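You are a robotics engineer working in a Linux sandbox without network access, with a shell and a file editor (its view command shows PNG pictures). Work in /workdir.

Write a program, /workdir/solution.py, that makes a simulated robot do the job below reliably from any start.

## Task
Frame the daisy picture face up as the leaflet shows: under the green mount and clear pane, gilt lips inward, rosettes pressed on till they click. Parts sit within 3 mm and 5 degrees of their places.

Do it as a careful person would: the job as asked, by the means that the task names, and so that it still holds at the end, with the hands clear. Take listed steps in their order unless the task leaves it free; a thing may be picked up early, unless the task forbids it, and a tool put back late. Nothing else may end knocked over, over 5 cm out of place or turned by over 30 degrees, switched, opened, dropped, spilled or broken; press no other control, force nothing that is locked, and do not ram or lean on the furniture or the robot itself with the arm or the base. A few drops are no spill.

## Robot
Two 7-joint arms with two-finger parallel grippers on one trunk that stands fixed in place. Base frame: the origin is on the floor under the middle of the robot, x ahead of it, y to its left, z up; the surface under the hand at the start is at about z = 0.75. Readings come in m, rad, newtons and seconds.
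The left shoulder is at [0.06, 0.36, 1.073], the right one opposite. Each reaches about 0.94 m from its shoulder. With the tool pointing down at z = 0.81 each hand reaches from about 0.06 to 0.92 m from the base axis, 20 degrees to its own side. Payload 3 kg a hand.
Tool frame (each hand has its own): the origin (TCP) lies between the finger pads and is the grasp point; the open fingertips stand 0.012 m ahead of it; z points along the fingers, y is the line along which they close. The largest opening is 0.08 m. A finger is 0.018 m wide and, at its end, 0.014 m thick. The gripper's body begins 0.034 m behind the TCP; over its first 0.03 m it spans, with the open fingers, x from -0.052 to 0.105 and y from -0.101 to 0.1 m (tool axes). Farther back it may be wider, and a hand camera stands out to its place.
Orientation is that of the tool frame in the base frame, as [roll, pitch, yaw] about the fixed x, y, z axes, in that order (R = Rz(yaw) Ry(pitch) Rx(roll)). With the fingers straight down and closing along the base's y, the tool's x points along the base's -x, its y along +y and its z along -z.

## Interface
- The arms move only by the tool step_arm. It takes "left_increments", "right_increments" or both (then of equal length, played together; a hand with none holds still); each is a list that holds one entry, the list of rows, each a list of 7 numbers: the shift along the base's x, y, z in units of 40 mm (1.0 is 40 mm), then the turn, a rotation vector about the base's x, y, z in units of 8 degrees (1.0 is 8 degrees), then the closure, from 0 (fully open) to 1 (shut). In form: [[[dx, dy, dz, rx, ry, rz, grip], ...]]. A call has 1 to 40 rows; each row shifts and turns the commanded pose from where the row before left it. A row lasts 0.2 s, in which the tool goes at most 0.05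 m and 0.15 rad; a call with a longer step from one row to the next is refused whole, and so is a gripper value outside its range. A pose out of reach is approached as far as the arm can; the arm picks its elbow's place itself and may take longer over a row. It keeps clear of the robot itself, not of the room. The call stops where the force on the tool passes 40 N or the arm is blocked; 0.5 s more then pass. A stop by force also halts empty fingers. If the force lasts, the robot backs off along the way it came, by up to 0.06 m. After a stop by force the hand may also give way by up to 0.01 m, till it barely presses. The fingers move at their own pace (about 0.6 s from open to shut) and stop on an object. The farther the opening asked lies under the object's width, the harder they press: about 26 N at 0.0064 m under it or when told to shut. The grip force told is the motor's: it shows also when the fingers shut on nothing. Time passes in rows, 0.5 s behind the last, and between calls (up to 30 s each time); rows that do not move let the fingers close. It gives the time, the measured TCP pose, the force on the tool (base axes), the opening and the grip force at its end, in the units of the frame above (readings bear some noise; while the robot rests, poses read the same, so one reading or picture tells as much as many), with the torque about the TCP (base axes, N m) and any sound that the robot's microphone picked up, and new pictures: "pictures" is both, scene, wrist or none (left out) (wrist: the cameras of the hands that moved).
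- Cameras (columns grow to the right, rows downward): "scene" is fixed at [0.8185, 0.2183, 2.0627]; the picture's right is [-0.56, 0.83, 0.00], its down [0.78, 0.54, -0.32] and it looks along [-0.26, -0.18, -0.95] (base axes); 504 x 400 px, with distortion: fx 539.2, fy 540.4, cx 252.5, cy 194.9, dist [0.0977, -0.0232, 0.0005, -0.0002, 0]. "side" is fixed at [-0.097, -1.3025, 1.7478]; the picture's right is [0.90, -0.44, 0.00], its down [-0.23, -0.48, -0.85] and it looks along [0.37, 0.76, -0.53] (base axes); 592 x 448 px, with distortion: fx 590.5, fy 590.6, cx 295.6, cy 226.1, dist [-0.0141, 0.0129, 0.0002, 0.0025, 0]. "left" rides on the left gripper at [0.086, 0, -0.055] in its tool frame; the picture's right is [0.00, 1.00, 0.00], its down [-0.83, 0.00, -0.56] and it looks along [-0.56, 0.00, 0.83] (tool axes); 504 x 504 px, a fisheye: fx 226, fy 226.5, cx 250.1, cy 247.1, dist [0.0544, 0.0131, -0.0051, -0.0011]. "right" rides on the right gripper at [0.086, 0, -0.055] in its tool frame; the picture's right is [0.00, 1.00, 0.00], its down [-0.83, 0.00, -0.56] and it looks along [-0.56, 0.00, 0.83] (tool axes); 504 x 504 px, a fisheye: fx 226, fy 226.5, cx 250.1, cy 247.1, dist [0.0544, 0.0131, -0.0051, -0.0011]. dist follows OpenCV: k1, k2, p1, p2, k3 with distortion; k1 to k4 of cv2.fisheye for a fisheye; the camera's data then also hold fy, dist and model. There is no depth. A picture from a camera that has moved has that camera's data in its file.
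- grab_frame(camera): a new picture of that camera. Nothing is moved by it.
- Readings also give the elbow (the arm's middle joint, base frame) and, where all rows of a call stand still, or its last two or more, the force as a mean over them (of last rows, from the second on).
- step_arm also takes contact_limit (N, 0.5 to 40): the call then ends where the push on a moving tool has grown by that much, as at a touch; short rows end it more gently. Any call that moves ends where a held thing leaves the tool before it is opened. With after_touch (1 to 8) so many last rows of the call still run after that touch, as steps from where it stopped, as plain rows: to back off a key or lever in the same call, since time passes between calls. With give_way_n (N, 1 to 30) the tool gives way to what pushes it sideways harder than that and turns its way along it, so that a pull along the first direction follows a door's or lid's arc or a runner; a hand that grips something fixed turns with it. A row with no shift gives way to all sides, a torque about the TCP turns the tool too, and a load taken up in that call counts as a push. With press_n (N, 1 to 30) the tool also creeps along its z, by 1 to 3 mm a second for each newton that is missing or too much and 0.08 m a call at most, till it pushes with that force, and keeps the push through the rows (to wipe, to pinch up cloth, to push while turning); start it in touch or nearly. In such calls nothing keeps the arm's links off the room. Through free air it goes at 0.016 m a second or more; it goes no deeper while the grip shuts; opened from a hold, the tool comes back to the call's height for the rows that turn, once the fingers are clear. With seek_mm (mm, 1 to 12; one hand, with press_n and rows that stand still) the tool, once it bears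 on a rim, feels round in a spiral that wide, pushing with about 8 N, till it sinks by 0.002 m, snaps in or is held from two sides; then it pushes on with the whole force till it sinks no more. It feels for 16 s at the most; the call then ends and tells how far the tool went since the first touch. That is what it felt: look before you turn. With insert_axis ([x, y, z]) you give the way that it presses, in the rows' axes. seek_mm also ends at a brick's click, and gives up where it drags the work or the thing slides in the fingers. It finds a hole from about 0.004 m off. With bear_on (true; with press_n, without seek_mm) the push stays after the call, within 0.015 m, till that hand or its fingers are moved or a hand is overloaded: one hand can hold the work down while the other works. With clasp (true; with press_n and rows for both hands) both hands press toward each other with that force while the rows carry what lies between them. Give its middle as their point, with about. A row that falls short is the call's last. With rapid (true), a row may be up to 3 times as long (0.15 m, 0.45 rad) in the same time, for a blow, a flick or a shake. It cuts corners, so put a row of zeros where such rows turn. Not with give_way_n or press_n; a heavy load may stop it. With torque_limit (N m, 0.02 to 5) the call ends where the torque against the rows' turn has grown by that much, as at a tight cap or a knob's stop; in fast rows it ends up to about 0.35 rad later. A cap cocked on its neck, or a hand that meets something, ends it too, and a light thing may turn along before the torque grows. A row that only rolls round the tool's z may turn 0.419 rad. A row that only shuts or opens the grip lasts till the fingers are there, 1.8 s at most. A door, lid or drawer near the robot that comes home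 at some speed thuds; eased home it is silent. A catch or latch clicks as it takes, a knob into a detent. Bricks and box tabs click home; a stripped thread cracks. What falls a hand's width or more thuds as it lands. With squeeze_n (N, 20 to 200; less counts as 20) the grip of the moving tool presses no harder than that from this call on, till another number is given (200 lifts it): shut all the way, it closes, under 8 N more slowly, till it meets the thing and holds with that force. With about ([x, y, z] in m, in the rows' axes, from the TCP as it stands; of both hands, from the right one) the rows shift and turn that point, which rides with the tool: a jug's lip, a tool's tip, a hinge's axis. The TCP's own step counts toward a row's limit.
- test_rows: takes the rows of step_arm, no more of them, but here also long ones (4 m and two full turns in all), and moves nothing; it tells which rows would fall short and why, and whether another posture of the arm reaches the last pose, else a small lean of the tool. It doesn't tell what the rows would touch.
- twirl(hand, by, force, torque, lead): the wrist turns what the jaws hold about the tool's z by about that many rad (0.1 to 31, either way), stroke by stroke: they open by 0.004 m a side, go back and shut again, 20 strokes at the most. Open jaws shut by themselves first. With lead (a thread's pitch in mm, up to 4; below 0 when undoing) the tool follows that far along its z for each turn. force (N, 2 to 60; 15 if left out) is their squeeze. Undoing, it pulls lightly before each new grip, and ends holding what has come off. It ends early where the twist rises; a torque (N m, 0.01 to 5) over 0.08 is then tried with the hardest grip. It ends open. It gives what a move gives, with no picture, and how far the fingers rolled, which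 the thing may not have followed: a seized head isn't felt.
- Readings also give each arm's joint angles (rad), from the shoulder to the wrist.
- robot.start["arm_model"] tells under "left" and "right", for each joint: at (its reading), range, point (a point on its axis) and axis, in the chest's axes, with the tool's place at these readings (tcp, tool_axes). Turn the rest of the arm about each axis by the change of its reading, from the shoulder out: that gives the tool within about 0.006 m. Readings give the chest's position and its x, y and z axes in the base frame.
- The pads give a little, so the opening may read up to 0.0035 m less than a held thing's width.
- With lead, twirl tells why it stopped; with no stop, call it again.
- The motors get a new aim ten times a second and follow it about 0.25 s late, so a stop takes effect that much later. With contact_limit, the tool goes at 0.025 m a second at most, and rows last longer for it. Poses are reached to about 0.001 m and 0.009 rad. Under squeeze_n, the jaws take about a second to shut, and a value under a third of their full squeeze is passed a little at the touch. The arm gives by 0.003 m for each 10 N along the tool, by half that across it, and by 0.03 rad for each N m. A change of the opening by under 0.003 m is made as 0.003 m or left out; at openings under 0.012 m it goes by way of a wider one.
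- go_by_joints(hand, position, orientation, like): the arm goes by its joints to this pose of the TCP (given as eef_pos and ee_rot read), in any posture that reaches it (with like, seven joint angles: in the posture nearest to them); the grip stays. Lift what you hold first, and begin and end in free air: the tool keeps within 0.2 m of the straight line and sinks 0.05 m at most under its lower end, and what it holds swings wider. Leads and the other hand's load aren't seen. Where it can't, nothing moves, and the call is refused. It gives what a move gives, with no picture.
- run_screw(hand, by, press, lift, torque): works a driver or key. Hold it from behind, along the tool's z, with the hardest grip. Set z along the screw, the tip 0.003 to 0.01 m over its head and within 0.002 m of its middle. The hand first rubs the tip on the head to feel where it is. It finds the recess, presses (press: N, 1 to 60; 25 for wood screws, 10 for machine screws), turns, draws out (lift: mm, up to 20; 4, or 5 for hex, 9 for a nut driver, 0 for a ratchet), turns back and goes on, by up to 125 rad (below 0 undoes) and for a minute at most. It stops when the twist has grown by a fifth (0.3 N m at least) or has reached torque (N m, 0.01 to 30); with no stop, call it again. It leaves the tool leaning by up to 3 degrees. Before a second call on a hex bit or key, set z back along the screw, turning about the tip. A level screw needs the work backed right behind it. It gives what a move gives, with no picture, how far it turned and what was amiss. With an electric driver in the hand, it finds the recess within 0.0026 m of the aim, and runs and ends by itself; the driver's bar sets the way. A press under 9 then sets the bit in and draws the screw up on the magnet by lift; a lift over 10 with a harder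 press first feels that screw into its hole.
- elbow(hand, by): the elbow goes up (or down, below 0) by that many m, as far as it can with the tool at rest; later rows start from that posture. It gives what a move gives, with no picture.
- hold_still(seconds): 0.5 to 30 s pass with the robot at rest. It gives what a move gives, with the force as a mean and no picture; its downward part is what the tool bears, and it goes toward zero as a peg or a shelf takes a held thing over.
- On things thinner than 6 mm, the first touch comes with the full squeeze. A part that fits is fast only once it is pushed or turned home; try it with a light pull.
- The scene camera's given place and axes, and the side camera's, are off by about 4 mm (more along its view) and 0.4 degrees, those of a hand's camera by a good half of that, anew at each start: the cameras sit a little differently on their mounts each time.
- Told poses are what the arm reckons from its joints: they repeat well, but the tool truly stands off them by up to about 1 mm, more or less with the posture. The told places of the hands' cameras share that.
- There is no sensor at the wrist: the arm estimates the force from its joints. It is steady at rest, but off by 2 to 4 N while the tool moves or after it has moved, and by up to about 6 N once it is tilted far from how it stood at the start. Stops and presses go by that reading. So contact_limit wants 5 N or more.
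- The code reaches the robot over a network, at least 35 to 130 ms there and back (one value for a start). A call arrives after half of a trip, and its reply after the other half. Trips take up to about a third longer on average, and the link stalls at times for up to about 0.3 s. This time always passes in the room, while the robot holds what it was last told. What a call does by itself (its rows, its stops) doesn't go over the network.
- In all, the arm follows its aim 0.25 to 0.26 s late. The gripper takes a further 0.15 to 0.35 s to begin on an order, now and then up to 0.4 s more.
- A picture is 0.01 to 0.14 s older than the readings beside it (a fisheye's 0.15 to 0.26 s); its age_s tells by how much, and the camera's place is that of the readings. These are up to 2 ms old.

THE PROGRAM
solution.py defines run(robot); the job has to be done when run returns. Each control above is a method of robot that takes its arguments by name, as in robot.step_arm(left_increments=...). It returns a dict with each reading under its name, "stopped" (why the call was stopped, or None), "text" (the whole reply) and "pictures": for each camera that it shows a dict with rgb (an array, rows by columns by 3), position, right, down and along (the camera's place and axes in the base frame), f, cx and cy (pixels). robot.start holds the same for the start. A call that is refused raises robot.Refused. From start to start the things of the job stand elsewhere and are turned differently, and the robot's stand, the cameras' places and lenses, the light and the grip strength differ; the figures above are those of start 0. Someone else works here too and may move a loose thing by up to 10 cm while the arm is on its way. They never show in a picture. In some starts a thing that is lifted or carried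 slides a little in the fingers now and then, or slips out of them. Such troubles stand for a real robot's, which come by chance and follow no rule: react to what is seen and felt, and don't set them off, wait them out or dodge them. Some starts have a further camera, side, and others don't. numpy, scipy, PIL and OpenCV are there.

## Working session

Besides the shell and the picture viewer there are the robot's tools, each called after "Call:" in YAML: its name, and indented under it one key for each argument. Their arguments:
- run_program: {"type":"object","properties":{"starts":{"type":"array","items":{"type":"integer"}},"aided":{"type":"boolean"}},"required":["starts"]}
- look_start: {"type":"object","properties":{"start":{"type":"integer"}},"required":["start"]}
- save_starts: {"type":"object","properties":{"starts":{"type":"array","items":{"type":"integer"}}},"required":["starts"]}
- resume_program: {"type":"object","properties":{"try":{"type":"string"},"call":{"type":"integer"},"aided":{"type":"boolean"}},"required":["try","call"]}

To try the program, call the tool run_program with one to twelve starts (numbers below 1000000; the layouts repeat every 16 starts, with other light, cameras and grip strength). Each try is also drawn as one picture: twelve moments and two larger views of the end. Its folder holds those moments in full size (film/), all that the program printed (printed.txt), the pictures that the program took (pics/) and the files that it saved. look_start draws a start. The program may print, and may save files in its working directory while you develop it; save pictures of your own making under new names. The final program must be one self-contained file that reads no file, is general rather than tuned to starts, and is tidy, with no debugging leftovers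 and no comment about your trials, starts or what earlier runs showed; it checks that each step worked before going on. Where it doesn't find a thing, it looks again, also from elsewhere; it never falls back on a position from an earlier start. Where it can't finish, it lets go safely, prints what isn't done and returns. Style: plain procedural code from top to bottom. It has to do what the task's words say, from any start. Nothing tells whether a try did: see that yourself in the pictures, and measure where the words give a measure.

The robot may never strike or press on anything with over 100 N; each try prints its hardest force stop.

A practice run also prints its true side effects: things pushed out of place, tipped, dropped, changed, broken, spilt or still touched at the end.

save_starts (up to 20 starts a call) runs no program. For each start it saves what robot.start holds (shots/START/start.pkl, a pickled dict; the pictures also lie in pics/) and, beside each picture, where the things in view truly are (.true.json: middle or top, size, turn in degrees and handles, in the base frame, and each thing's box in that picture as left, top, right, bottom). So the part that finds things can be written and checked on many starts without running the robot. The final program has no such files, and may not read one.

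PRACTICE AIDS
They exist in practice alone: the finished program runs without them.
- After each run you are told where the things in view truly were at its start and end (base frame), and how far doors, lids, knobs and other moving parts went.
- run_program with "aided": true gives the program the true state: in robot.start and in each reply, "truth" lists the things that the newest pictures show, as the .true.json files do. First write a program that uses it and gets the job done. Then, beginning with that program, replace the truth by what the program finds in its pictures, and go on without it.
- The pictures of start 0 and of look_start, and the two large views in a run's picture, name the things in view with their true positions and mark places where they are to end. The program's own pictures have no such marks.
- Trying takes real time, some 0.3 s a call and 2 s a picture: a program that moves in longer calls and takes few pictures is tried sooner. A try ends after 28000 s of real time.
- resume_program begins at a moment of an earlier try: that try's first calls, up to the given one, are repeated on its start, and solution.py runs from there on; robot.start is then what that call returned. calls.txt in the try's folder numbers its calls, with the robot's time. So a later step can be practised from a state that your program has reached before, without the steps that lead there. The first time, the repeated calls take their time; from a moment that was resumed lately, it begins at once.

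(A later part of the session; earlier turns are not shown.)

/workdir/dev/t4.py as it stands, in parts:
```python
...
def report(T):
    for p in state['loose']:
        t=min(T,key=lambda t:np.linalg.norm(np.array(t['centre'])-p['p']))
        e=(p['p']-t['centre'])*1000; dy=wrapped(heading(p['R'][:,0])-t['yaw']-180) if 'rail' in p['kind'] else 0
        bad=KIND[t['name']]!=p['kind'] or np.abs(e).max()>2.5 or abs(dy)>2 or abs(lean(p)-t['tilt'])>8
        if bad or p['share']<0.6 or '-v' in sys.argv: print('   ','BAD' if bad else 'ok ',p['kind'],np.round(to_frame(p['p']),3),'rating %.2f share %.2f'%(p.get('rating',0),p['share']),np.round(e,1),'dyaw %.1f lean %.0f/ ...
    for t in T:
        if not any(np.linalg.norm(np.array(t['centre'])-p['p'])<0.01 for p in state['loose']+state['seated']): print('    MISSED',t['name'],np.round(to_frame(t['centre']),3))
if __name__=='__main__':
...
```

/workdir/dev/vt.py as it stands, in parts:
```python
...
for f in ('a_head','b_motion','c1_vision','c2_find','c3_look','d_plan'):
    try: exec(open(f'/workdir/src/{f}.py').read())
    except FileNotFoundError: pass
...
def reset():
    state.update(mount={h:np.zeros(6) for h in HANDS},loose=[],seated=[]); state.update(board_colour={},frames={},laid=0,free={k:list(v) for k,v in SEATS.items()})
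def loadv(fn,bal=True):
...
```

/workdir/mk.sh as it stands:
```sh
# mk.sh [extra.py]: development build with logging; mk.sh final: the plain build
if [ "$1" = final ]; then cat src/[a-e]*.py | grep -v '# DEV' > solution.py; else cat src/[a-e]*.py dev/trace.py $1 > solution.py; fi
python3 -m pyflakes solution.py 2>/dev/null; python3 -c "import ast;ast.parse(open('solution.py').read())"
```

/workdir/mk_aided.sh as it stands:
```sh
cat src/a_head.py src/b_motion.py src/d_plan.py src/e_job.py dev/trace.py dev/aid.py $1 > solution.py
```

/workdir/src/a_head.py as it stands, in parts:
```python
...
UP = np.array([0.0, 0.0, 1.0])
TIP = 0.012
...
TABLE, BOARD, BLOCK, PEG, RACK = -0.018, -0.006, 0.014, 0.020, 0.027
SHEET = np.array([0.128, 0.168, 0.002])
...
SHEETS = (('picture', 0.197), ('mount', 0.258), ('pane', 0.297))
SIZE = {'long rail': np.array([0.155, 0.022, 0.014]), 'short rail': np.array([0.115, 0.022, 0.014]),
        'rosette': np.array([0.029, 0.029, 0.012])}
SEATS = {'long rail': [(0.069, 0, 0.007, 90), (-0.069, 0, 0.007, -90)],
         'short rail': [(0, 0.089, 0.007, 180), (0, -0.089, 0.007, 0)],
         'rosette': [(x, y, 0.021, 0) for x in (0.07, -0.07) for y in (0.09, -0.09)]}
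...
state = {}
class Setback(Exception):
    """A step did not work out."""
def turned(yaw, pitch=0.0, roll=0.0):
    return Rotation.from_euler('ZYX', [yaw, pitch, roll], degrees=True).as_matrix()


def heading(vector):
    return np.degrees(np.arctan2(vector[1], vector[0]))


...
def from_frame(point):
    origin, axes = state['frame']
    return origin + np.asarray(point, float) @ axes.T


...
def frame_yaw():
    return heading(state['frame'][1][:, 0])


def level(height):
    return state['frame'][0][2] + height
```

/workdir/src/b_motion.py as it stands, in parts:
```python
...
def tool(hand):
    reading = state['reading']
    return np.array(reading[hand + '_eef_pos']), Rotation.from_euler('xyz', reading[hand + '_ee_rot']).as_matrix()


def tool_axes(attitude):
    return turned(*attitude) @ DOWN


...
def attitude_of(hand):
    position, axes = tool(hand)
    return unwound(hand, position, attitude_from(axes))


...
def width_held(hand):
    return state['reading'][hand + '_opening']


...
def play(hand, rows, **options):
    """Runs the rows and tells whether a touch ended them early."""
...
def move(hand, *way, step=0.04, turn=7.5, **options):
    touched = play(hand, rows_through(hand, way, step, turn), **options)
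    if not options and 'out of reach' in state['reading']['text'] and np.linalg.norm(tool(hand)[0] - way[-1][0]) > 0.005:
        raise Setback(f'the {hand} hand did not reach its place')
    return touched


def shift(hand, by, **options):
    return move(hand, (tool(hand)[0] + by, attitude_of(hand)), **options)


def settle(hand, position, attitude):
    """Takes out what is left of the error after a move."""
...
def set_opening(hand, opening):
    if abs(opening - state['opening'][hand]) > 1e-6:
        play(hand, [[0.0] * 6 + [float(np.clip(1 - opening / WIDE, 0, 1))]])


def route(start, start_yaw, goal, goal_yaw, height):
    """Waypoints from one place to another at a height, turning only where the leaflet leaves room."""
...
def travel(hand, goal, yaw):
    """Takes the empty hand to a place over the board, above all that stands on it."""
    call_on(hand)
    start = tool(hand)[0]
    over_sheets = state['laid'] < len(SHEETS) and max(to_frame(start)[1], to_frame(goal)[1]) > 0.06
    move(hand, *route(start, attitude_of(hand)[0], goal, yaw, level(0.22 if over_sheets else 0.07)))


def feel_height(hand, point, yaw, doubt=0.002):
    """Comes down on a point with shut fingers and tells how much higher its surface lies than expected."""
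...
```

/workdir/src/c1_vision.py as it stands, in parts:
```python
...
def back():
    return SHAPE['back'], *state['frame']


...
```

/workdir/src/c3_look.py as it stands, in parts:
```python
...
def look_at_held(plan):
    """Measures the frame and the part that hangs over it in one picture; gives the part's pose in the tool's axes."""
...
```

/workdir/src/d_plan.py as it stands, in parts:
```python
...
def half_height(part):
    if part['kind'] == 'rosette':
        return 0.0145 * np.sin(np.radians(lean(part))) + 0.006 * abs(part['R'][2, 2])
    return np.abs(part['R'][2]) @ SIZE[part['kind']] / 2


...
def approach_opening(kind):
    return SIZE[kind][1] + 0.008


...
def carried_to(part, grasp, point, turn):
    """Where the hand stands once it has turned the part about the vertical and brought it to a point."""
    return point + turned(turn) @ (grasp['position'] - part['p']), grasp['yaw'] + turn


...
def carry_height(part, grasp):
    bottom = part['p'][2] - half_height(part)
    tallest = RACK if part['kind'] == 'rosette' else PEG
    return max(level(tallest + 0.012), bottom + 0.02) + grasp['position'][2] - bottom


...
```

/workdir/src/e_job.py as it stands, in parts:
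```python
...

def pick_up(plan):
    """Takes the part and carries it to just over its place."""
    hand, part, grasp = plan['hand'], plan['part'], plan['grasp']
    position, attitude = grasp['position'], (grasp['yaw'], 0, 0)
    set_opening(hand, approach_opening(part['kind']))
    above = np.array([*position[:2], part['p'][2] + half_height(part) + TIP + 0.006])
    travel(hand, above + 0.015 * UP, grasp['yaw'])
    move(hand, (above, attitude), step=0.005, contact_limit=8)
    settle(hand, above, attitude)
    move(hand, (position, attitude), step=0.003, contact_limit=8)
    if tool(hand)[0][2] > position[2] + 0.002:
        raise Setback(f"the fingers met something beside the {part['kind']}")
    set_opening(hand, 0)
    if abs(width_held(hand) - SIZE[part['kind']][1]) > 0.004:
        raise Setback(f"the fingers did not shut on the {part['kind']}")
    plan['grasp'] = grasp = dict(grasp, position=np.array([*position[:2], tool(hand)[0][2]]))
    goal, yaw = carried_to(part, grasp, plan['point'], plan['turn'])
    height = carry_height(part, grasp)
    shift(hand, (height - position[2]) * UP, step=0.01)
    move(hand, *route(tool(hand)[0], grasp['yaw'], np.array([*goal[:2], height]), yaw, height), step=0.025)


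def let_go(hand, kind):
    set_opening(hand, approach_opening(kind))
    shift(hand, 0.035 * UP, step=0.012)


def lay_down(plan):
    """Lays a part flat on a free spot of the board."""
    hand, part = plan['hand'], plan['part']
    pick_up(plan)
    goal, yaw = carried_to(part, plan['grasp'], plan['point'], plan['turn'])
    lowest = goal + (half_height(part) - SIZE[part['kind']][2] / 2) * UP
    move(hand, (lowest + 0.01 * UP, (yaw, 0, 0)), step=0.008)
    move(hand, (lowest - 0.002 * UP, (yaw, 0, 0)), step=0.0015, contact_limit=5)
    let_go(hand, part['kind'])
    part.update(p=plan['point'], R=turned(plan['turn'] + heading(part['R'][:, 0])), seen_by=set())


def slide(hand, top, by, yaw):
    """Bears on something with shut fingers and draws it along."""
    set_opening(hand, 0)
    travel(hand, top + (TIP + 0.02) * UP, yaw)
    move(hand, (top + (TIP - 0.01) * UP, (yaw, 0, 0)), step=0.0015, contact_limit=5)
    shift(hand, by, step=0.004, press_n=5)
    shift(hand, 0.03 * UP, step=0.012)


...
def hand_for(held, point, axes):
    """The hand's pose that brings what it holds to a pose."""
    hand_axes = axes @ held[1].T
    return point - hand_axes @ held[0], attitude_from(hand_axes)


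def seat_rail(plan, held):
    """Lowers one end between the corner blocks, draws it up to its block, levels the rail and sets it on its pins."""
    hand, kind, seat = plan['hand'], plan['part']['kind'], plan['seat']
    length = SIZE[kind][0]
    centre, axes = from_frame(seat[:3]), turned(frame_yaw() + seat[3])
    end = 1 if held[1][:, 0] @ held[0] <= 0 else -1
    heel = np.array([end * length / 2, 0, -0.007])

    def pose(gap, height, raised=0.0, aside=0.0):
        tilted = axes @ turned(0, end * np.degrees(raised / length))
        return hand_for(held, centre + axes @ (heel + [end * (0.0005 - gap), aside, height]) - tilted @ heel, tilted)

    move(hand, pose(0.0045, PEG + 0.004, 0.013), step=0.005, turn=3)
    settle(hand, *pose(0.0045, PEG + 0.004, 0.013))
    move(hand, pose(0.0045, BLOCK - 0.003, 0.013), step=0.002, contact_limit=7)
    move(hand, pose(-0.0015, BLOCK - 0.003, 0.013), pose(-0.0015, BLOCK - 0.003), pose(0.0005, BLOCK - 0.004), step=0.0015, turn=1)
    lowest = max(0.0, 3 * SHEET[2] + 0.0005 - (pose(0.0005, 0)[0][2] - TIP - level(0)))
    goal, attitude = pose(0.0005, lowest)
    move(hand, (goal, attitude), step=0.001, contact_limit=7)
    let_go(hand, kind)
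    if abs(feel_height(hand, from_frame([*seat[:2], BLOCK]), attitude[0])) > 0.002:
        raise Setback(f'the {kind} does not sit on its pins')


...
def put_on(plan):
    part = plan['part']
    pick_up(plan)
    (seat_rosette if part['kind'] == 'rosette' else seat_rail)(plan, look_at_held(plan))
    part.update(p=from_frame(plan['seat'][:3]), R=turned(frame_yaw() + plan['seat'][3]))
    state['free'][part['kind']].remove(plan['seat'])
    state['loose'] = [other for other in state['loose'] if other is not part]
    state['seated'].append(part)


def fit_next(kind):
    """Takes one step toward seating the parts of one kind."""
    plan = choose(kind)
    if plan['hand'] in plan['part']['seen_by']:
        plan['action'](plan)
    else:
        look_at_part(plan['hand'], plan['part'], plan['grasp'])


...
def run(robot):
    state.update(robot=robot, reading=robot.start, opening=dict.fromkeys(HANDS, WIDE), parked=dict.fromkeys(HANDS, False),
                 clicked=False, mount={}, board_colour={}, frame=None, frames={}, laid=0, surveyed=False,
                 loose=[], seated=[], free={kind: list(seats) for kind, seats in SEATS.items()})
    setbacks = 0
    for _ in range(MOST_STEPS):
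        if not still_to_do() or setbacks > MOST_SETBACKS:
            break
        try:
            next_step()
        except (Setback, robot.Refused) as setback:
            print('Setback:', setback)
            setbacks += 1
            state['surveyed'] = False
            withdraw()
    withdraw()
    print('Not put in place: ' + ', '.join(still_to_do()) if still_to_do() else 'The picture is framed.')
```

```bash
cd /workdir && cut -c1-190 runs/012_start2/log.txt; ls runs/012_start2/*.pkl | sed 's/.*\///' | tr '\n' ' '
```

```text
  27.8   felt 2.7
  27.8 frame right [626.6, 69.3, 768.8] -0.20 [1.5, 0.6, -3.3]
  61.2   felt -1.0
  61.2 frame left [625.2, 69.7, 768.7] 0.06 [0.7, 2.0, 3.0]
  70.6 racked [-9.8, 196.7, 167.0]
  77.4    free take_sheet [0.3, -0.4, 0.8] [1.3, -0.3, 1.7]
  85.7    free lay_sheet [0.1, 0.3, 0.2] [0.8, -1.3, 1.1]
 110.2   felt -0.0
 117.7   felt -0.1
 121.9   follow True [0.4, -0.7, -0.1] 0.10 138
 126.3 racked [-10.2, 257.9, 166.9]
 132.3    free take_sheet [-0.0, -0.3, 0.4] [0.6, -1.0, 0.9]
 140.6    free lay_sheet [0.8, 0.3, 1.1] [2.2, 0.3, 0.0]
 167.1   felt -0.2
 174.7   felt -0.2
 178.9   follow True [-0.1, -0.1, -0.0] 0.02 134
 183.3 racked [-10.6, 297.4, 167.0]
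 190.1    free take_sheet [-0.1, 0.1, -0.0] [1.8, 1.3, 1.3]
 198.6    free lay_sheet [-0.9, -0.6, 1.3] [1.3, -0.9, 0.4]
 223.6   felt -0.2
 231.4   felt -0.4
 235.5   follow True [0.1, -0.3, -0.1] 0.06 136
 260.6 survey 
         long rail [134.7, -277.1, 1.0] yaw -170 lean 0 sh 0.86 
         long rail [0.5, -235.2, 1.0] yaw 90 lean 0 sh 0.86 
         short rail [-125.0, -294.2, 1.0] yaw 110 lean 0 sh 0.97 
         short rail [-54.2, -235.2, 1.0] yaw 90 lean 0 sh 0.97 
         rosette [51.6, -178.4, -0.0] yaw -0 lean 0 sh 0.96 
         rosette [-129.1, -89.3, -0.0] yaw 0 lean 0 sh 0.87 
         rosette [-130.7, 170.9, 0.0] yaw 0 lean 0 sh 0.82 
         rosette [-160.5, -22.5, -0.0] yaw 0 lean 0 sh 0.73
 272.4 close right long rail [0.7, -235.1, 1.0] yaw 90 lean 0 sh 0.99
 272.4 PLAN put_on right long rail (0.069, 0, 0.007, 90) [0.0, 0.0, 7.5] 90 0
 276.8    free pick_up [0.6, -0.2, 0.4] [0.3, 2.2, 3.5]
 280.1    free pick_up [0.9, -0.1, -0.4] [-1.5, -0.4, 2.7]
 287.1   follow True [0.8, -1.0, 0.0] -0.19 66
 287.1   held [-0.2, -0.5, 6.8] vs plan [-0.2, -0.5, -0.3] [-0.2 -0.1  0. ]
 292.0    free seat_rail [0.3, -0.3, -0.6] [-0.6, 0.0, 0.8]
 296.6    free seat_rail [-0.3, 0.5, -0.3] [1.3, 3.2, 1.9]
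 308.8   felt -0.4
 319.9 close right long rail [133.4, -276.4, 1.0] yaw -170 lean 0 sh 0.96
 319.9 PLAN put_on right long rail (-0.069, 0, 0.007, -90) [-9.9, -1.7, 7.5] 10 80
 325.4    free pick_up [-0.3, -0.4, 0.1] [0.1, 2.2, 3.9]
 328.7    free pick_up [-0.2, 0.6, 0.4] [0.1, 0.0, 0.8]
 337.5   follow True [-0.1, -0.4, -0.1] -0.22 211
 337.5   held [-9.2, -0.6, 7.6] vs plan [0.9, -0.6, -0.1] [180.    0.5  -0. ]
 342.5    free seat_rail [-0.2, -0.0, 0.5] [-1.4, 1.3, 2.0]
 347.4    free seat_rail [-0.6, -0.1, -0.4] [-0.4, 2.3, 2.7]
 358.6   felt -0.1
 366.2 close right short rail [-54.8, -233.4, 1.0] yaw 90 lean 0 sh 0.93
 366.2 PLAN put_on right short rail (0, -0.089, 0.007, 0) [0.0, 0.0, 7.5] 90 -90
 370.9    free pick_up [0.5, 0.6, -0.5] [-1.3, 0.5, 3.4]
 374.3    free pick_up [-0.4, 0.3, -0.6] [0.9, 2.1, 1.9]
 382.3   follow True [0.5, 0.3, -0.2] 0.14 170
 382.3   held [-0.6, -0.5, 7.0] vs plan [-0.6, -0.5, 0.1] [-0.2  0.2 -0. ]
 387.4    free seat_rail [0.1, -0.3, 0.0] [-0.3, 2.8, 1.1]
 392.7    free seat_rail [0.1, -0.2, -0.7] [-2.0, 1.4, 3.1]
 404.1   felt 0.2
 418.8 close left short rail [-126.9, -293.3, 1.0] yaw 110 lean 0 sh 0.91
 418.8 PLAN put_on left short rail (0, 0.089, 0.007, 180) [0.0, 0.0, 7.5] 290 70
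 423.3    free pick_up [-0.2, 0.7, -1.2] [3.0, 1.1, 1.0]
 426.7    free pick_up [-0.4, 0.6, 0.0] [1.1, 0.1, -0.1]
 435.4   follow True [-1.7, 1.8, -0.1] 0.30 223
 435.4   held [-0.2, -0.2, 6.4] vs plan [-0.2, -0.2, -1.1] [ 1.798e+02 -1.000e-01  0.000e+00]
 440.5    free seat_rail [0.1, -0.5, 0.6] [2.1, 1.6, 0.0]
 445.4    free seat_rail [0.4, -0.3, 1.6] [1.3, 0.1, 4.1]
 457.2   felt 0.1
 471.9 close right rosette [-131.7, -87.5, 0.0] yaw 0 lean 0 sh 1.00
 487.0 close left rosette [-129.5, -88.9, 0.0] yaw 0 lean 0 sh 0.99
 487.0 PLAN put_on left rosette (-0.07, -0.09, 0.021, 0) [0.0, 0.0, 8.5] 135 0
 496.2    free pick_up [0.5, 0.0, -0.7] [2.0, 0.2, 0.3]
 499.5    free pick_up [-0.1, -0.7, 0.4] [1.2, 0.5, 2.0]
 504.9   follow True [-2.9, 1.5, 0.1] 0.39 315
 504.9   held [0.1, 0.3, 9.2] vs plan [0.1, 0.3, 0.3] [-0.  0. -0.]
 510.5    touch seat_rosette [0.6, -0.1, 6.5] [0.2, -0.1, 0.7]
 514.9    TEXT seat_rosette ['the left tool went since the first touch: [0.0023, -0.0011, -0.0073]', 'heard: snap', 'stopped in row 5 (left hand): it sank and bears again, or is held from tw
 525.8   felt -0.4
 543.7 close right rosette [49.1, -177.9, 0.0] yaw -0 lean 0 sh 1.00
 543.7 PLAN put_on right rosette (0.07, -0.09, 0.021, 0) [0.0, 0.0, 8.5] 45 0
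 548.8    free pick_up [-0.2, 0.6, -0.1] [-1.9, 1.9, 0.9]
 552.1    free pick_up [0.2, -0.1, 0.1] [-0.3, 1.2, 2.7]
 558.5   follow True [-1.8, 0.3, -0.1] 0.06 391
 558.5   held [0.1, -0.5, 8.6] vs plan [0.1, -0.5, 0.0] [-0. -0.  0.]
 563.3    touch seat_rosette [0.1, 0.3, 6.0] [-1.1, 1.9, 2.0]
 565.9    TEXT seat_rosette ['the right tool went since the first touch: [-0.0001, 0.0003, -0.0059]', 'heard: snap', 'stopped in row 5 (right hand): it sank and bears again, or is held from 
 577.5   felt -0.5
 591.0 close left rosette [-124.5, 168.7, -0.0] yaw -0 lean 0 sh 1.00
 591.0 PLAN put_on left rosette (-0.07, 0.09, 0.021, 0) [0.0, 0.0, 8.5] 45 0
 595.3    free pick_up [-0.3, 0.0, 0.4] [1.6, -1.4, 0.7]
 598.4    free pick_up [0.8, -0.1, -0.2] [-0.1, -0.9, -0.2]
 601.0    TEXT pick_up ['stopped in row 5 (left hand): the held thing left the tool; the commanded pose is now the measured one']
 601.0 RAISE move Setback('the part slipped out of the fingers')
 631.8 survey 
         rosette [-130.9, 168.6, 0.0] yaw 0 lean 0 sh 0.87 
         rosette [-161.6, -21.1, 0.0] yaw 0 lean 0 sh 0.77
 647.1 close left rosette [-125.7, 165.6, -0.0] yaw -0 lean 0 sh 1.00
 647.1 PLAN put_on left rosette (-0.07, 0.09, 0.021, 0) [0.0, 0.0, 8.5] 45 0
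 651.6    free pick_up [-0.3, 0.3, -0.8] [0.1, -0.5, 0.6]
 654.9    free pick_up [-0.6, 0.9, -0.4] [1.7, -0.4, -0.7]
 660.5   follow True [-1.7, -1.7, -0.0] 0.80 154
 660.5   held [0.2, -0.7, 8.6] vs plan [0.2, -0.7, 0.3] [ 0. -0. -0.]
 666.5    touch seat_rosette [0.3, 0.0, 6.7] [1.0, 0.3, 0.5]
 683.4    TEXT seat_rosette ['the left tool went since the first touch: [0.0001, -0.0044, -0.003]']
 695.9   felt -6.8
 695.9 RAISE put_on Setback('the rosette did not click on')
 726.3 survey 
         rosette [-161.5, -21.6, 0.0] yaw -0 lean 0 sh 0.79 
         rosette [-104.5, 79.5, 8.8] yaw 58 lean 81 sh 0.74
 744.4 close left rosette [-156.1, -21.2, -0.0] yaw 0 lean 0 sh 0.98
 744.4 PLAN put_on left rosette (-0.07, 0.09, 0.021, 0) [0.0, 0.0, 8.5] 31 15
 748.8    free pick_up [-0.3, 0.8, -0.3] [2.4, -0.8, 0.6]
 752.0    free pick_up [-0.2, 0.1, 1.0] [2.1, -0.9, 1.0]
 758.2   follow True [-2.3, -0.5, -0.2] 0.43 158
 758.2   held [0.1, -0.4, 9.5] vs plan [0.1, -0.4, 0.0] [ 0. -0.  0.]
 764.0    touch seat_rosette [-0.0, -0.3, 7.2] [1.2, 0.2, 0.4]
 769.4    TEXT seat_rosette ['the left tool went since the first touch: [-0.0016, -0.0015, -0.0096]', 'stopped in row 5 (left hand): it sank and bears again, or is held from two sides; the c
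 781.0   felt -4.1
 781.0 RAISE put_on Setback('the rosette did not click on')
 849.2 survey 
         rosette [-100.3, 78.1, 9.8] yaw 55 lean 82 sh 0.75
 870.8 close right rosette [-107.9, 76.4, 8.0] yaw 32 lean 94 sh 0.95
 885.9 close left rosette [-100.1, 76.1, 11.1] yaw -88 lean 18 sh 0.73
 885.9 RAISE next_step Setback('there is no way to take a rosette')
 954.9 survey 
         rosette [-100.6, 77.9, 9.2] yaw 59 lean 81 sh 0.76
 977.8 close right rosette [-107.7, 76.4, 8.4] yaw 32 lean 94 sh 0.95
 992.1 close left rosette [-100.4, 76.5, 12.2] yaw -88 lean 19 sh 0.72
 992.1 PLAN lay_down left rosette None [0.0, 0.0, 21.3] -63 0
 996.7    free pick_up [0.1, -0.2, -0.3] [0.8, -0.4, 1.1]
 997.9    free pick_up [0.7, -0.1, 1.6] [1.5, 0.4, 5.1]
 999.1 RAISE lay_down Setback('the fingers did not shut on the rosette')
1070.1 survey 
         rosette [-110.6, 77.9, 9.0] yaw 25 lean 89 sh 0.69
1094.8 close right rosette [-118.4, 76.6, 8.3] yaw 14 lean 89 sh 0.84
1094.8 PLAN lay_down right rosette None [-1.6, 5.8, -0.1] 106 0
1099.3    free pick_up [0.1, -0.1, 0.1] [-0.4, 2.9, 2.4]
1102.6    touch pick_up [-0.8, 1.1, 25.9] [-0.7, 2.8, 3.2]
1102.6 RAISE lay_down Setback('the fingers met something beside the rosette')
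1108.5 END ['rosette', 'rosette']
000_find_frame.pkl 001_find_frame.pkl 002_find_frame.pkl 003_find_frame.pkl 004_find_frame.pkl 005_find_frame.pkl 006_find_frame.pkl 007_find_frame.pkl 008_find_racked_sheet.pkl 009_put_in_sheet.pkl 010_find_racked_sheet.pkl 011_put_in_sheet.pkl 012_find_racked_sheet.pkl 013_put_in_sheet.pkl 014_survey.pkl 015_survey.pkl 016_survey.pkl 017_survey.pkl 018_survey.pkl 019_look_at_part.pkl 020_look_at_part.pkl 021_look_at_held.pkl 022_look_at_part.pkl 023_look_at_part.pkl 024_look_at_held.pkl 025_look_at_part.pkl 026_look_at_part.pkl 027_look_at_held.pkl 028_look_at_part.pkl 029_look_at_part.pkl 030_look_at_held.pkl 031_look_at_part.pkl 032_look_at_part.pkl 033_look_at_part.pkl 034_look_at_part.pkl 035_look_at_held.pkl 036_look_at_part.pkl 037_look_at_part.pkl 038_look_at_held.pkl 039_look_at_part.pkl 040_look_at_part.pkl 041_survey.pkl 042_survey.pkl 043_survey.pkl 044_survey.pkl 045_survey.pkl 046_look_at_part.pkl 047_look_at_part.pkl 048_look_at_held.pkl 049_survey.pkl 050_survey.pkl 051_survey.pkl 052_survey.pkl 053_survey.pkl 054_look_at_part.pkl 055_look_at_part.pkl 056_look_at_held.pkl 057_survey.pkl 058_survey.pkl 059_survey.pkl 060_survey.pkl 061_survey.pkl 062_survey.pkl 063_survey.pkl 064_survey.pkl 065_survey.pkl 066_survey.pkl 067_survey.pkl 068_look_at_part.pkl 069_look_at_part.pkl 070_look_at_part.pkl 071_look_at_part.pkl 072_survey.pkl 073_survey.pkl 074_survey.pkl 075_survey.pkl 076_survey.pkl 077_survey.pkl 078_survey.pkl 079_survey.pkl 080_survey.pkl 081_survey.pkl 082_survey.pkl 083_look_at_part.pkl 084_look_at_part.pkl 085_look_at_part.pkl 086_look_at_part.pkl 087_survey.pkl 088_survey.pkl 089_survey.pkl 090_survey.pkl 091_survey.pkl 092_survey.pkl 093_survey.pkl 094_survey.pkl 095_survey.pkl 096_survey.pkl 097_survey.pkl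 098_look_at_part.pkl 099_look_at_part.pkl 
```

```bash
cd /workdir && python3 - <<'E'
import re
s=open('src/a_head.py').read()
s=s.rstrip('\n')+'''


def seated():
    """The rails and rosettes that are in their places."""
    return [{'kind': kind, 'p': from_frame(seat[:3]), 'R': turned(frame_yaw() + seat[3])}
            for kind, seats in SEATS.items() for seat in seats if seat not in state['free'][kind]]
'''
open('src/a_head.py','w').write(s)
for f in ('c2_find','c3_look','d_plan'):
    s=open(f'src/{f}.py').read().replace("state['seated']","seated()"); open(f'src/{f}.py','w').write(s)
s=open('src/e_job.py').read()
s=s.replace("loose=[], seated=[], ","loose=[], ")
a=s.index("def pick_up"); b=s.index("def slide")
s=s[:a]+'''def pick_up(plan):
    """Takes the part and lifts it; gives the height to carry it at."""
    hand, part, grasp = plan['hand'], plan['part'], plan['grasp']
    position, attitude = grasp['position'], (grasp['yaw'], 0, 0)
    set_opening(hand, approach_opening(part['kind']))
    above = np.array([*position[:2], part['p'][2] + half_height(part) + TIP + 0.006])
    travel(hand, above + 0.015 * UP, grasp['yaw'])
    move(hand, (above, attitude), step=0.005, contact_limit=8)
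    settle(hand, above, attitude)
    move(hand, (position, attitude), step=0.003, contact_limit=8)
    if tool(hand)[0][2] > position[2] + 0.002:
        raise Setback(f"the fingers met something beside the {part['kind']}")
    set_opening(hand, 0)
    if abs(width_held(hand) - SIZE[part['kind']][1]) > 0.004:
        set_opening(hand, approach_opening(part['kind']))
        raise Setback(f"the fingers did not shut on the {part['kind']}")
    plan['grasp'] = grasp = dict(grasp, position=np.array([*position[:2], tool(hand)[0][2]]))
    height = carry_height(part, grasp)
    shift(hand, (height - position[2]) * UP, step=0.01)
    return height


def carry(hand, position, yaw, height):
    """Takes what the hand holds to over a place."""
    move(hand, *route(tool(hand)[0], attitude_of(hand)[0], np.array([*position[:2], height]), yaw, height), step=0.025)


def let_go(hand, kind):
    set_opening(hand, approach_opening(kind))
    shift(hand, 0.035 * UP, step=0.012)


def set_down(hand, kind, position, yaw, height):
    carry(hand, position, yaw, height)
    move(hand, (position + 0.01 * UP, (yaw, 0, 0)), step=0.008)
    move(hand, (position - 0.002 * UP, (yaw, 0, 0)), step=0.0015, contact_limit=5)
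    let_go(hand, kind)


def lay_down(plan):
    """Lays a part flat on a free spot of the board."""
    part, height = plan['part'], pick_up(plan)
    goal, yaw = carried_to(part, plan['grasp'], plan['point'], plan['turn'])
    set_down(plan['hand'], part['kind'], goal + (half_height(part) - SIZE[part['kind']][2] / 2) * UP, yaw, height)
    part.update(p=plan['point'], R=turned(plan['turn'] + heading(part['R'][:, 0])), seen_by=set())


'''+s[b:]
a=s.index("def seat_rail"); b=s.index("def fit_next")
s=s[:a]+'''def lower_rail(plan, held):
    """Lowers one end between the corner blocks, draws it up to its block, levels the rail and sets it on its pins."""
    hand, seat, length = plan['hand'], plan['seat'], SIZE[plan['part']['kind']][0]
    centre, axes = from_frame(seat[:3]), turned(frame_yaw() + seat[3])
    end = 1 if held[1][:, 0] @ held[0] <= 0 else -1
    heel = np.array([end * length / 2, 0, -0.007])

    def pose(gap, height, raised=0.0):
        tilted = axes @ turned(0, end * np.degrees(raised / length))
        return hand_for(held, centre + axes @ (heel + [end * (0.0005 - gap), 0, height]) - tilted @ heel, tilted)

    move(hand, pose(0.0045, PEG + 0.004, 0.013), step=0.005, turn=3)
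    settle(hand, *pose(0.0045, PEG + 0.004, 0.013))
    if not comes_down(hand, pose(0.0045, BLOCK - 0.003, 0.013), 0.002):
        return False
    move(hand, pose(-0.0015, BLOCK - 0.003, 0.013), pose(-0.0015, BLOCK - 0.003), pose(0.0005, BLOCK - 0.004), step=0.0015, turn=1)
    lowest = max(0.0, len(SHEETS) * SHEET[2] + 0.0005 - (pose(0.0005, 0)[0][2] - TIP - level(0)))
    return comes_down(hand, pose(0.0005, lowest), 0.001)


def comes_down(hand, pose, step):
    """Lowers the hand gently and tells whether nothing was in the way."""
    return not move(hand, pose, step=step, contact_limit=7) or tool(hand)[0][2] < pose[0][2] + 0.002


def press_rosette(plan, held):
    """Sets the rosette on its peg and presses it till it clicks."""
    hand = plan['hand']
    attitude = (attitude_of(hand)[0], 0, 0)
    position = from_frame(plan['seat'][:3]) - tool_axes(attitude) @ held[0]
    state['clicked'] = False
    move(hand, (position + 0.012 * UP, attitude), step=0.005)
    settle(hand, position + 0.012 * UP, attitude)
    move(hand, (position - 0.002 * UP, attitude), step=0.001, contact_limit=6)
    if not state['clicked']:
        play(hand, [[0.0] * 6 + [1.0]] * 5, press_n=28, seek_mm=4)
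    return state['clicked']


def put_on(plan):
    """Brings a part to its seat and feels that it is down; one that will not go on is put back."""
    hand, part, kind, seat = plan['hand'], plan['part'], plan['part']['kind'], plan['seat']
    height = pick_up(plan)
    position, yaw = carried_to(part, plan['grasp'], plan['point'], plan['turn'])
    for _ in range(3):
        carry(hand, position, yaw, height)
        if (press_rosette if kind == 'rosette' else lower_rail)(plan, look_at_held(plan)):
            break
    else:
        set_down(hand, kind, plan['grasp']['position'], plan['grasp']['yaw'], height)
        raise Setback(f'the {kind} does not go on')
    let_go(hand, kind)
    if abs(feel_height(hand, from_frame(seat[:3]) + SIZE[kind][2] / 2 * UP, yaw)) > 0.002:
        raise Setback(f'the {kind} is not down on its seat')
    state['free'][kind].remove(seat)
    state['loose'] = [other for other in state['loose'] if other is not part]


'''+s[b:]
open('src/e_job.py','w').write(s)
E
sed -i "s/,seated=\[\]//" dev/vt.py; sed -i "s/state\['loose'\]+state\['seated'\]/state['loose']+seated()/" dev/t4.py; sh mk.sh
```

```text
(no output)
```

Call:
run_program:
  starts: [2,6,7,8,9,10]
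  aided: true

```text
start 2: the program ran to its end; ended at 676 s after 405 calls; force stops 0; side effects: none; picture: runs/013_start2/film.png
truly, at the start (base frame, m): frame back middle [0.625, 0.07, 0.775], turned -90.0 degrees; finished daisy picture middle [0.615, 0.269, 0.851], turned 90.0 degrees; window mount middle [0.615, 0.324, 0.851], turned -90.0 degrees; acrylic pane middle [0.615, 0.369, 0.851], turned 90.0 degrees; long frame rail middle [0.758, -0.207, 0.769], turned 10.0 degrees; long frame rail middle [0.625, -0.165, 0.769], turned -90.0 degrees; short frame rail middle [0.57, -0.165, 0.769], turned -90.0 degrees; short frame rail middle [0.499, -0.224, 0.769], turned -69.0 degrees; corner rosette middle [0.496, 0.241, 0.768], turned 113.0 degrees; corner rosette middle [0.495, -0.019, 0.768], turned -104.0 degrees; corner rosette middle [0.464, 0.048, 0.768], turned 47.0 degrees; corner rosette middle [0.676, -0.108, 0.768], turned 127.0 degrees; framing drawing board middle [0.715, 0.07, 0.773], turned -90.0 degrees; leaflet middle [0.872, 0.07, 0.895], turned -90.0 degrees
truly, at the end (base frame, m): frame back middle [0.625, 0.071, 0.775], turned -89.0 degrees; finished daisy picture middle [0.624, 0.07, 0.769], turned -89.0 degrees; window mount middle [0.624, 0.07, 0.771], turned -89.0 degrees; acrylic pane middle [0.624, 0.07, 0.773], turned -89.0 degrees; long frame rail middle [0.556, 0.069, 0.775], turned 91.0 degrees; long frame rail middle [0.694, 0.072, 0.775], turned -89.0 degrees; short frame rail middle [0.626, -0.018, 0.775], turned -179.0 degrees; short frame rail middle [0.624, 0.159, 0.775], turned 1.0 degrees; corner rosette middle [0.554, 0.159, 0.789], turned 114.0 degrees; corner rosette middle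 [0.557, -0.02, 0.789], turned -104.0 degrees; corner rosette middle [0.693, 0.161, 0.789], turned 63.0 degrees; corner rosette middle [0.696, -0.018, 0.789], turned 125.0 degrees
The picture is framed.

start 6: the program ran to its end; ended at 164 s after 95 calls; force stops 0; side effects: none; picture: runs/013_start6/film.png
truly, at the start (base frame, m): frame back middle [0.525, 0.07, 0.775], turned -90.0 degrees; finished daisy picture middle [0.515, 0.269, 0.851], turned 90.0 degrees; window mount middle [0.515, 0.324, 0.851], turned -90.0 degrees; acrylic pane middle [0.515, 0.369, 0.851], turned 90.0 degrees; long frame rail middle [0.638, -0.241, 0.769], turned 76.0 degrees; long frame rail middle [0.525, -0.165, 0.769], turned -90.0 degrees; short frame rail middle [0.47, -0.165, 0.769], turned -90.0 degrees; short frame rail middle [0.415, -0.165, 0.769], turned -90.0 degrees; corner rosette middle [0.654, 0.416, 0.756], turned -40.0 degrees; corner rosette middle [0.391, 0.102, 0.768], turned -90.0 degrees; corner rosette middle [0.356, 0.029, 0.768], turned 116.0 degrees; corner rosette middle [0.382, -0.064, 0.768], turned -60.0 degrees; leaflet middle [0.772, 0.07, 0.895], turned -90.0 degrees; framing drawing board middle [0.615, 0.07, 0.773], turned -90.0 degrees
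truly, at the end (base frame, m): frame back middle [0.525, 0.07, 0.775], turned -90.0 degrees; finished daisy picture middle [0.519, 0.252, 0.807], turned -90.0 degrees; window mount middle [0.515, 0.325, 0.851], turned -89.0 degrees; acrylic pane middle [0.515, 0.369, 0.851], turned 90.0 degrees; long frame rail middle [0.638, -0.241, 0.769], turned 76.0 degrees; long frame rail middle [0.525, -0.165, 0.769], turned -90.0 degrees; short frame rail middle [0.47, -0.165, 0.769], turned -90.0 degrees; short frame rail middle [0.415, -0.165, 0.769], turned -90.0 degrees; corner rosette middle [0.654, 0.416, 0.756], turned -40.0 degrees; corner rosette middle [0.391, 0.102, 0.768], turned -90.0 degrees; corner rosette middle [0.356, 0.029, 0.768], turned 116.0 degrees; corner rosette middle [0.382, -0.064, 0.768], turned -60.0 degrees; daisy card set middle [0.64, -0.607, 0.759], turned -93.0 degrees; teal gift box left front ear middle [0.659, -0.709, 0.751], turned to 0.0 degrees (shut 90.0, open 0.0)
truly, parts that move: teal gift box left front ear turns from 90 (shut) to 0 (open) degrees: 0 at the start, 0 to 0 on the way, 0 at the end
Setback: the part slipped out of the fingers
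Setback: the picture is not in the rack
Setback: the picture is not in the rack
Setback: the picture is not in the rack
Setback: the picture is not in the rack
Setback: the picture is not in the rack
Not put in place: picture, mount, pane, long rail, long rail, short rail, short rail, rosette, rosette, rosette, rosette

start 7: the program ran to its end; ended at 753 s after 431 calls; force stops 0; side effects: none; picture: runs/013_start7/film.png
truly, at the start (base frame, m): frame back middle [0.475, -0.03, 0.775], turned -90.0 degrees; finished daisy picture middle [0.465, 0.169, 0.851], turned 90.0 degrees; window mount middle [0.465, 0.224, 0.851], turned -90.0 degrees; acrylic pane middle [0.465, 0.269, 0.851], turned 90.0 degrees; long frame rail middle [0.585, -0.311, 0.769], turned 95.0 degrees; long frame rail middle [0.475, -0.265, 0.769], turned -90.0 degrees; short frame rail middle [0.42, -0.265, 0.769], turned -90.0 degrees; short frame rail middle [0.326, -0.27, 0.769], turned 123.0 degrees; corner rosette middle [0.508, 0.116, 0.768], turned 94.0 degrees; corner rosette middle [0.298, 0.03, 0.764], turned -90.0 degrees; corner rosette middle [0.341, -0.061, 0.768], turned -90.0 degrees; corner rosette middle [0.368, -0.358, 0.768], turned -138.0 degrees; framing drawing board middle [0.565, -0.03, 0.773], turned -90.0 degrees; leaflet middle [0.722, -0.03, 0.895], turned -90.0 degrees
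truly, at the end (base frame, m): frame back middle [0.474, -0.029, 0.775], turned -90.0 degrees; finished daisy picture middle [0.473, -0.03, 0.769], turned -90.0 degrees; window mount middle [0.473, -0.03, 0.771], turned -90.0 degrees; acrylic pane middle [0.475, -0.03, 0.773], turned -90.0 degrees; long frame rail middle [0.405, -0.029, 0.775], turned 90.0 degrees; long frame rail middle [0.543, -0.029, 0.775], turned -90.0 degrees; short frame rail middle [0.474, -0.118, 0.775], turned 180.0 degrees; short frame rail middle [0.474, 0.06, 0.775], turned 0.0 degrees; corner rosette middle [0.543, 0.06, 0.789], turned 94.0 degrees; corner rosette middle [0.543, -0.119, 0.789], turned -120.0 degrees; corner rosette middle [0.404, 0.061, 0.789], turned -74.0 degrees; corner rosette middle [0.404, -0.118, 0.789], turned -122.0 degrees; daisy card set middle [0.59, -0.707, 0.759], turned -93.0 degrees; red paint tin middle [0.69, -0.707, 0.76], turned -87.0 degrees; teal gift box left front ear middle [0.609, -0.809, 0.751], turned to 0.0 degrees (shut 90.0, open 0.0)
truly, parts that move: teal gift box left front ear turns from 90 (shut) to 0 (open) degrees: 0 at the start, 0 to 0 on the way, 0 at the end
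The picture is framed.

start 8: the program ran to its end; ended at 682 s after 418 calls; force stops 0; side effects: none; picture: runs/013_start8/film.png
truly, at the start (base frame, m): frame back middle [0.625, 0.02, 0.775], turned -90.0 degrees; finished daisy picture middle [0.615, 0.218, 0.851], turned 90.0 degrees; window mount middle [0.615, 0.274, 0.851], turned -90.0 degrees; acrylic pane middle [0.615, 0.318, 0.851], turned 90.0 degrees; long frame rail middle [0.703, -0.31, 0.769], turned 69.0 degrees; long frame rail middle [0.578, -0.116, 0.769], turned 171.0 degrees; short frame rail middle [0.57, -0.215, 0.769], turned -90.0 degrees; short frame rail middle [0.471, -0.284, 0.769], turned 106.0 degrees; corner rosette middle [0.517, 0.288, 0.768], turned -179.0 degrees; corner rosette middle [0.477, 0.078, 0.768], turned -147.0 degrees; corner rosette middle [0.459, -0.011, 0.768], turned -113.0 degrees; corner rosette middle [0.448, -0.075, 0.764], turned 2.0 degrees; leaflet middle [0.872, 0.02, 0.895], turned -90.0 degrees; framing drawing board middle [0.715, 0.02, 0.773], turned -90.0 degrees
truly, at the end (base frame, m): frame back middle [0.626, 0.019, 0.775], turned -90.0 degrees; finished daisy picture middle [0.626, 0.019, 0.769], turned -90.0 degrees; window mount middle [0.625, 0.019, 0.771], turned -90.0 degrees; acrylic pane middle [0.626, 0.019, 0.773], turned -90.0 degrees; long frame rail middle [0.557, 0.019, 0.775], turned 90.0 degrees; long frame rail middle [0.695, 0.019, 0.775], turned -90.0 degrees; short frame rail middle [0.626, -0.07, 0.775], turned -180.0 degrees; short frame rail middle [0.626, 0.108, 0.775], turned 0.0 degrees; corner rosette middle [0.695, 0.109, 0.789], turned 166.0 degrees; corner rosette middle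 [0.556, 0.109, 0.789], turned -147.0 degrees; corner rosette middle [0.556, -0.07, 0.789], turned -113.0 degrees; corner rosette middle [0.695, -0.07, 0.789], turned 4.0 degrees
The picture is framed.

start 9: the program ran to its end; ended at 297 s after 159 calls; force stops 1, the hardest at 40 N; side effects: none; picture: runs/013_start9/film.png
truly, at the start (base frame, m): frame back middle [0.475, -0.08, 0.775], turned -90.0 degrees; finished daisy picture middle [0.465, 0.119, 0.851], turned 90.0 degrees; window mount middle [0.465, 0.174, 0.851], turned -90.0 degrees; acrylic pane middle [0.465, 0.219, 0.851], turned 90.0 degrees; long frame rail middle [0.6, -0.362, 0.769], turned 174.0 degrees; long frame rail middle [0.475, -0.315, 0.769], turned -90.0 degrees; short frame rail middle [0.338, -0.4, 0.769], turned -96.0 degrees; short frame rail middle [0.34, -0.261, 0.769], turned -84.0 degrees; corner rosette middle [0.307, 0.105, 0.768], turned -38.0 degrees; corner rosette middle [0.311, -0.059, 0.768], turned -117.0 degrees; corner rosette middle [0.365, -0.159, 0.768], turned 78.0 degrees; corner rosette middle [0.415, -0.29, 0.768], turned 116.0 degrees; framing drawing board middle [0.565, -0.08, 0.773], turned -90.0 degrees; leaflet middle [0.722, -0.08, 0.895], turned -90.0 degrees
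truly, at the end (base frame, m): frame back middle [0.475, -0.08, 0.775], turned -90.0 degrees; finished daisy picture middle [0.475, -0.081, 0.769], turned -90.0 degrees; window mount middle [0.474, -0.081, 0.771], turned -90.0 degrees; acrylic pane middle [0.469, 0.118, 0.851], turned 90.0 degrees; long frame rail middle [0.6, -0.362, 0.769], turned 174.0 degrees; long frame rail middle [0.475, -0.315, 0.769], turned -90.0 degrees; short frame rail middle [0.338, -0.4, 0.769], turned -96.0 degrees; short frame rail middle [0.34, -0.26, 0.769], turned -84.0 degrees; corner rosette middle [0.307, 0.105, 0.768], turned -38.0 degrees; corner rosette middle [0.311, -0.059, 0.768], turned -117.0 degrees; corner rosette middle [0.365, -0.159, 0.768], turned 78.0 degrees; corner rosette middle [0.415, -0.289, 0.768], turned 116.0 degrees; daisy card set middle [0.59, -0.757, 0.759], turned -93.0 degrees
Setback: the part slipped out of the fingers
Setback: the left hand was stopped: stopped in row 8 (left hand): the force on the tool passed its limit at 40 N (the readings are from after the stop); the commanded pose is now the measured one
Setback: the fingers did not shut on the pane
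Setback: the fingers did not shut on the pane
Setback: the fingers did not shut on the pane
Setback: the fingers did not shut on the pane
Not put in place: pane, long rail, long rail, short rail, short rail, rosette, rosette, rosette, rosette

start 10: the program ran to its end; ended at 284 s after 159 calls; force stops 1, the hardest at 44 N; side effects: none; picture: runs/013_start10/film.png
truly, at the start (base frame, m): frame back middle [0.625, 0.02, 0.775], turned -90.0 degrees; finished daisy picture middle [0.615, 0.219, 0.851], turned 90.0 degrees; window mount middle [0.615, 0.274, 0.851], turned -90.0 degrees; acrylic pane middle [0.615, 0.319, 0.851], turned 90.0 degrees; long frame rail middle [0.727, -0.206, 0.769], turned 89.0 degrees; long frame rail middle [0.625, -0.215, 0.769], turned -90.0 degrees; short frame rail middle [0.459, -0.215, 0.769], turned 76.0 degrees; short frame rail middle [0.554, -0.224, 0.769], turned 47.0 degrees; corner rosette middle [0.625, 0.389, 0.756], turned -14.0 degrees; corner rosette middle [0.491, 0.052, 0.768], turned -90.0 degrees; corner rosette middle [0.491, -0.011, 0.768], turned -90.0 degrees; corner rosette middle [0.487, -0.125, 0.768], turned -111.0 degrees; framing drawing board middle [0.715, 0.02, 0.773], turned -90.0 degrees; leaflet middle [0.872, 0.02, 0.895], turned -90.0 degrees
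truly, at the end (base frame, m): frame back middle [0.63, -0.028, 0.775], turned -90.0 degrees; finished daisy picture middle [0.63, -0.029, 0.769], turned -90.0 degrees; window mount middle [0.629, -0.028, 0.771], turned -90.0 degrees; acrylic pane middle [0.638, 0.113, 0.793], turned -87.0 degrees; long frame rail middle [0.731, -0.253, 0.769], turned 89.0 degrees; long frame rail middle [0.629, -0.262, 0.769], turned -90.0 degrees; short frame rail middle [0.463, -0.262, 0.769], turned 76.0 degrees; short frame rail middle [0.558, -0.271, 0.769], turned 47.0 degrees; corner rosette middle [0.625, 0.389, 0.756], turned -14.0 degrees; corner rosette middle [0.496, 0.005, 0.768], turned -90.0 degrees; corner rosette middle [0.495, -0.058, 0.768], turned -90.0 degrees; corner rosette middle [0.491, -0.172, 0.768], turned -111.0 degrees
Setback: the left hand was stopped: stopped in row 12 (left hand): the force on the tool passed its limit at 44 N (the readings are from after the stop); the commanded pose is now the measured one
Setback: the pane is not in the rack
Setback: the pane is not in the rack
Setback: the pane is not in the rack
Setback: the pane is not in the rack
Setback: the pane is not in the rack
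Not put in place: pane, long rail, long rail, short rail, short rail, rosette, rosette, rosette, rosette
```

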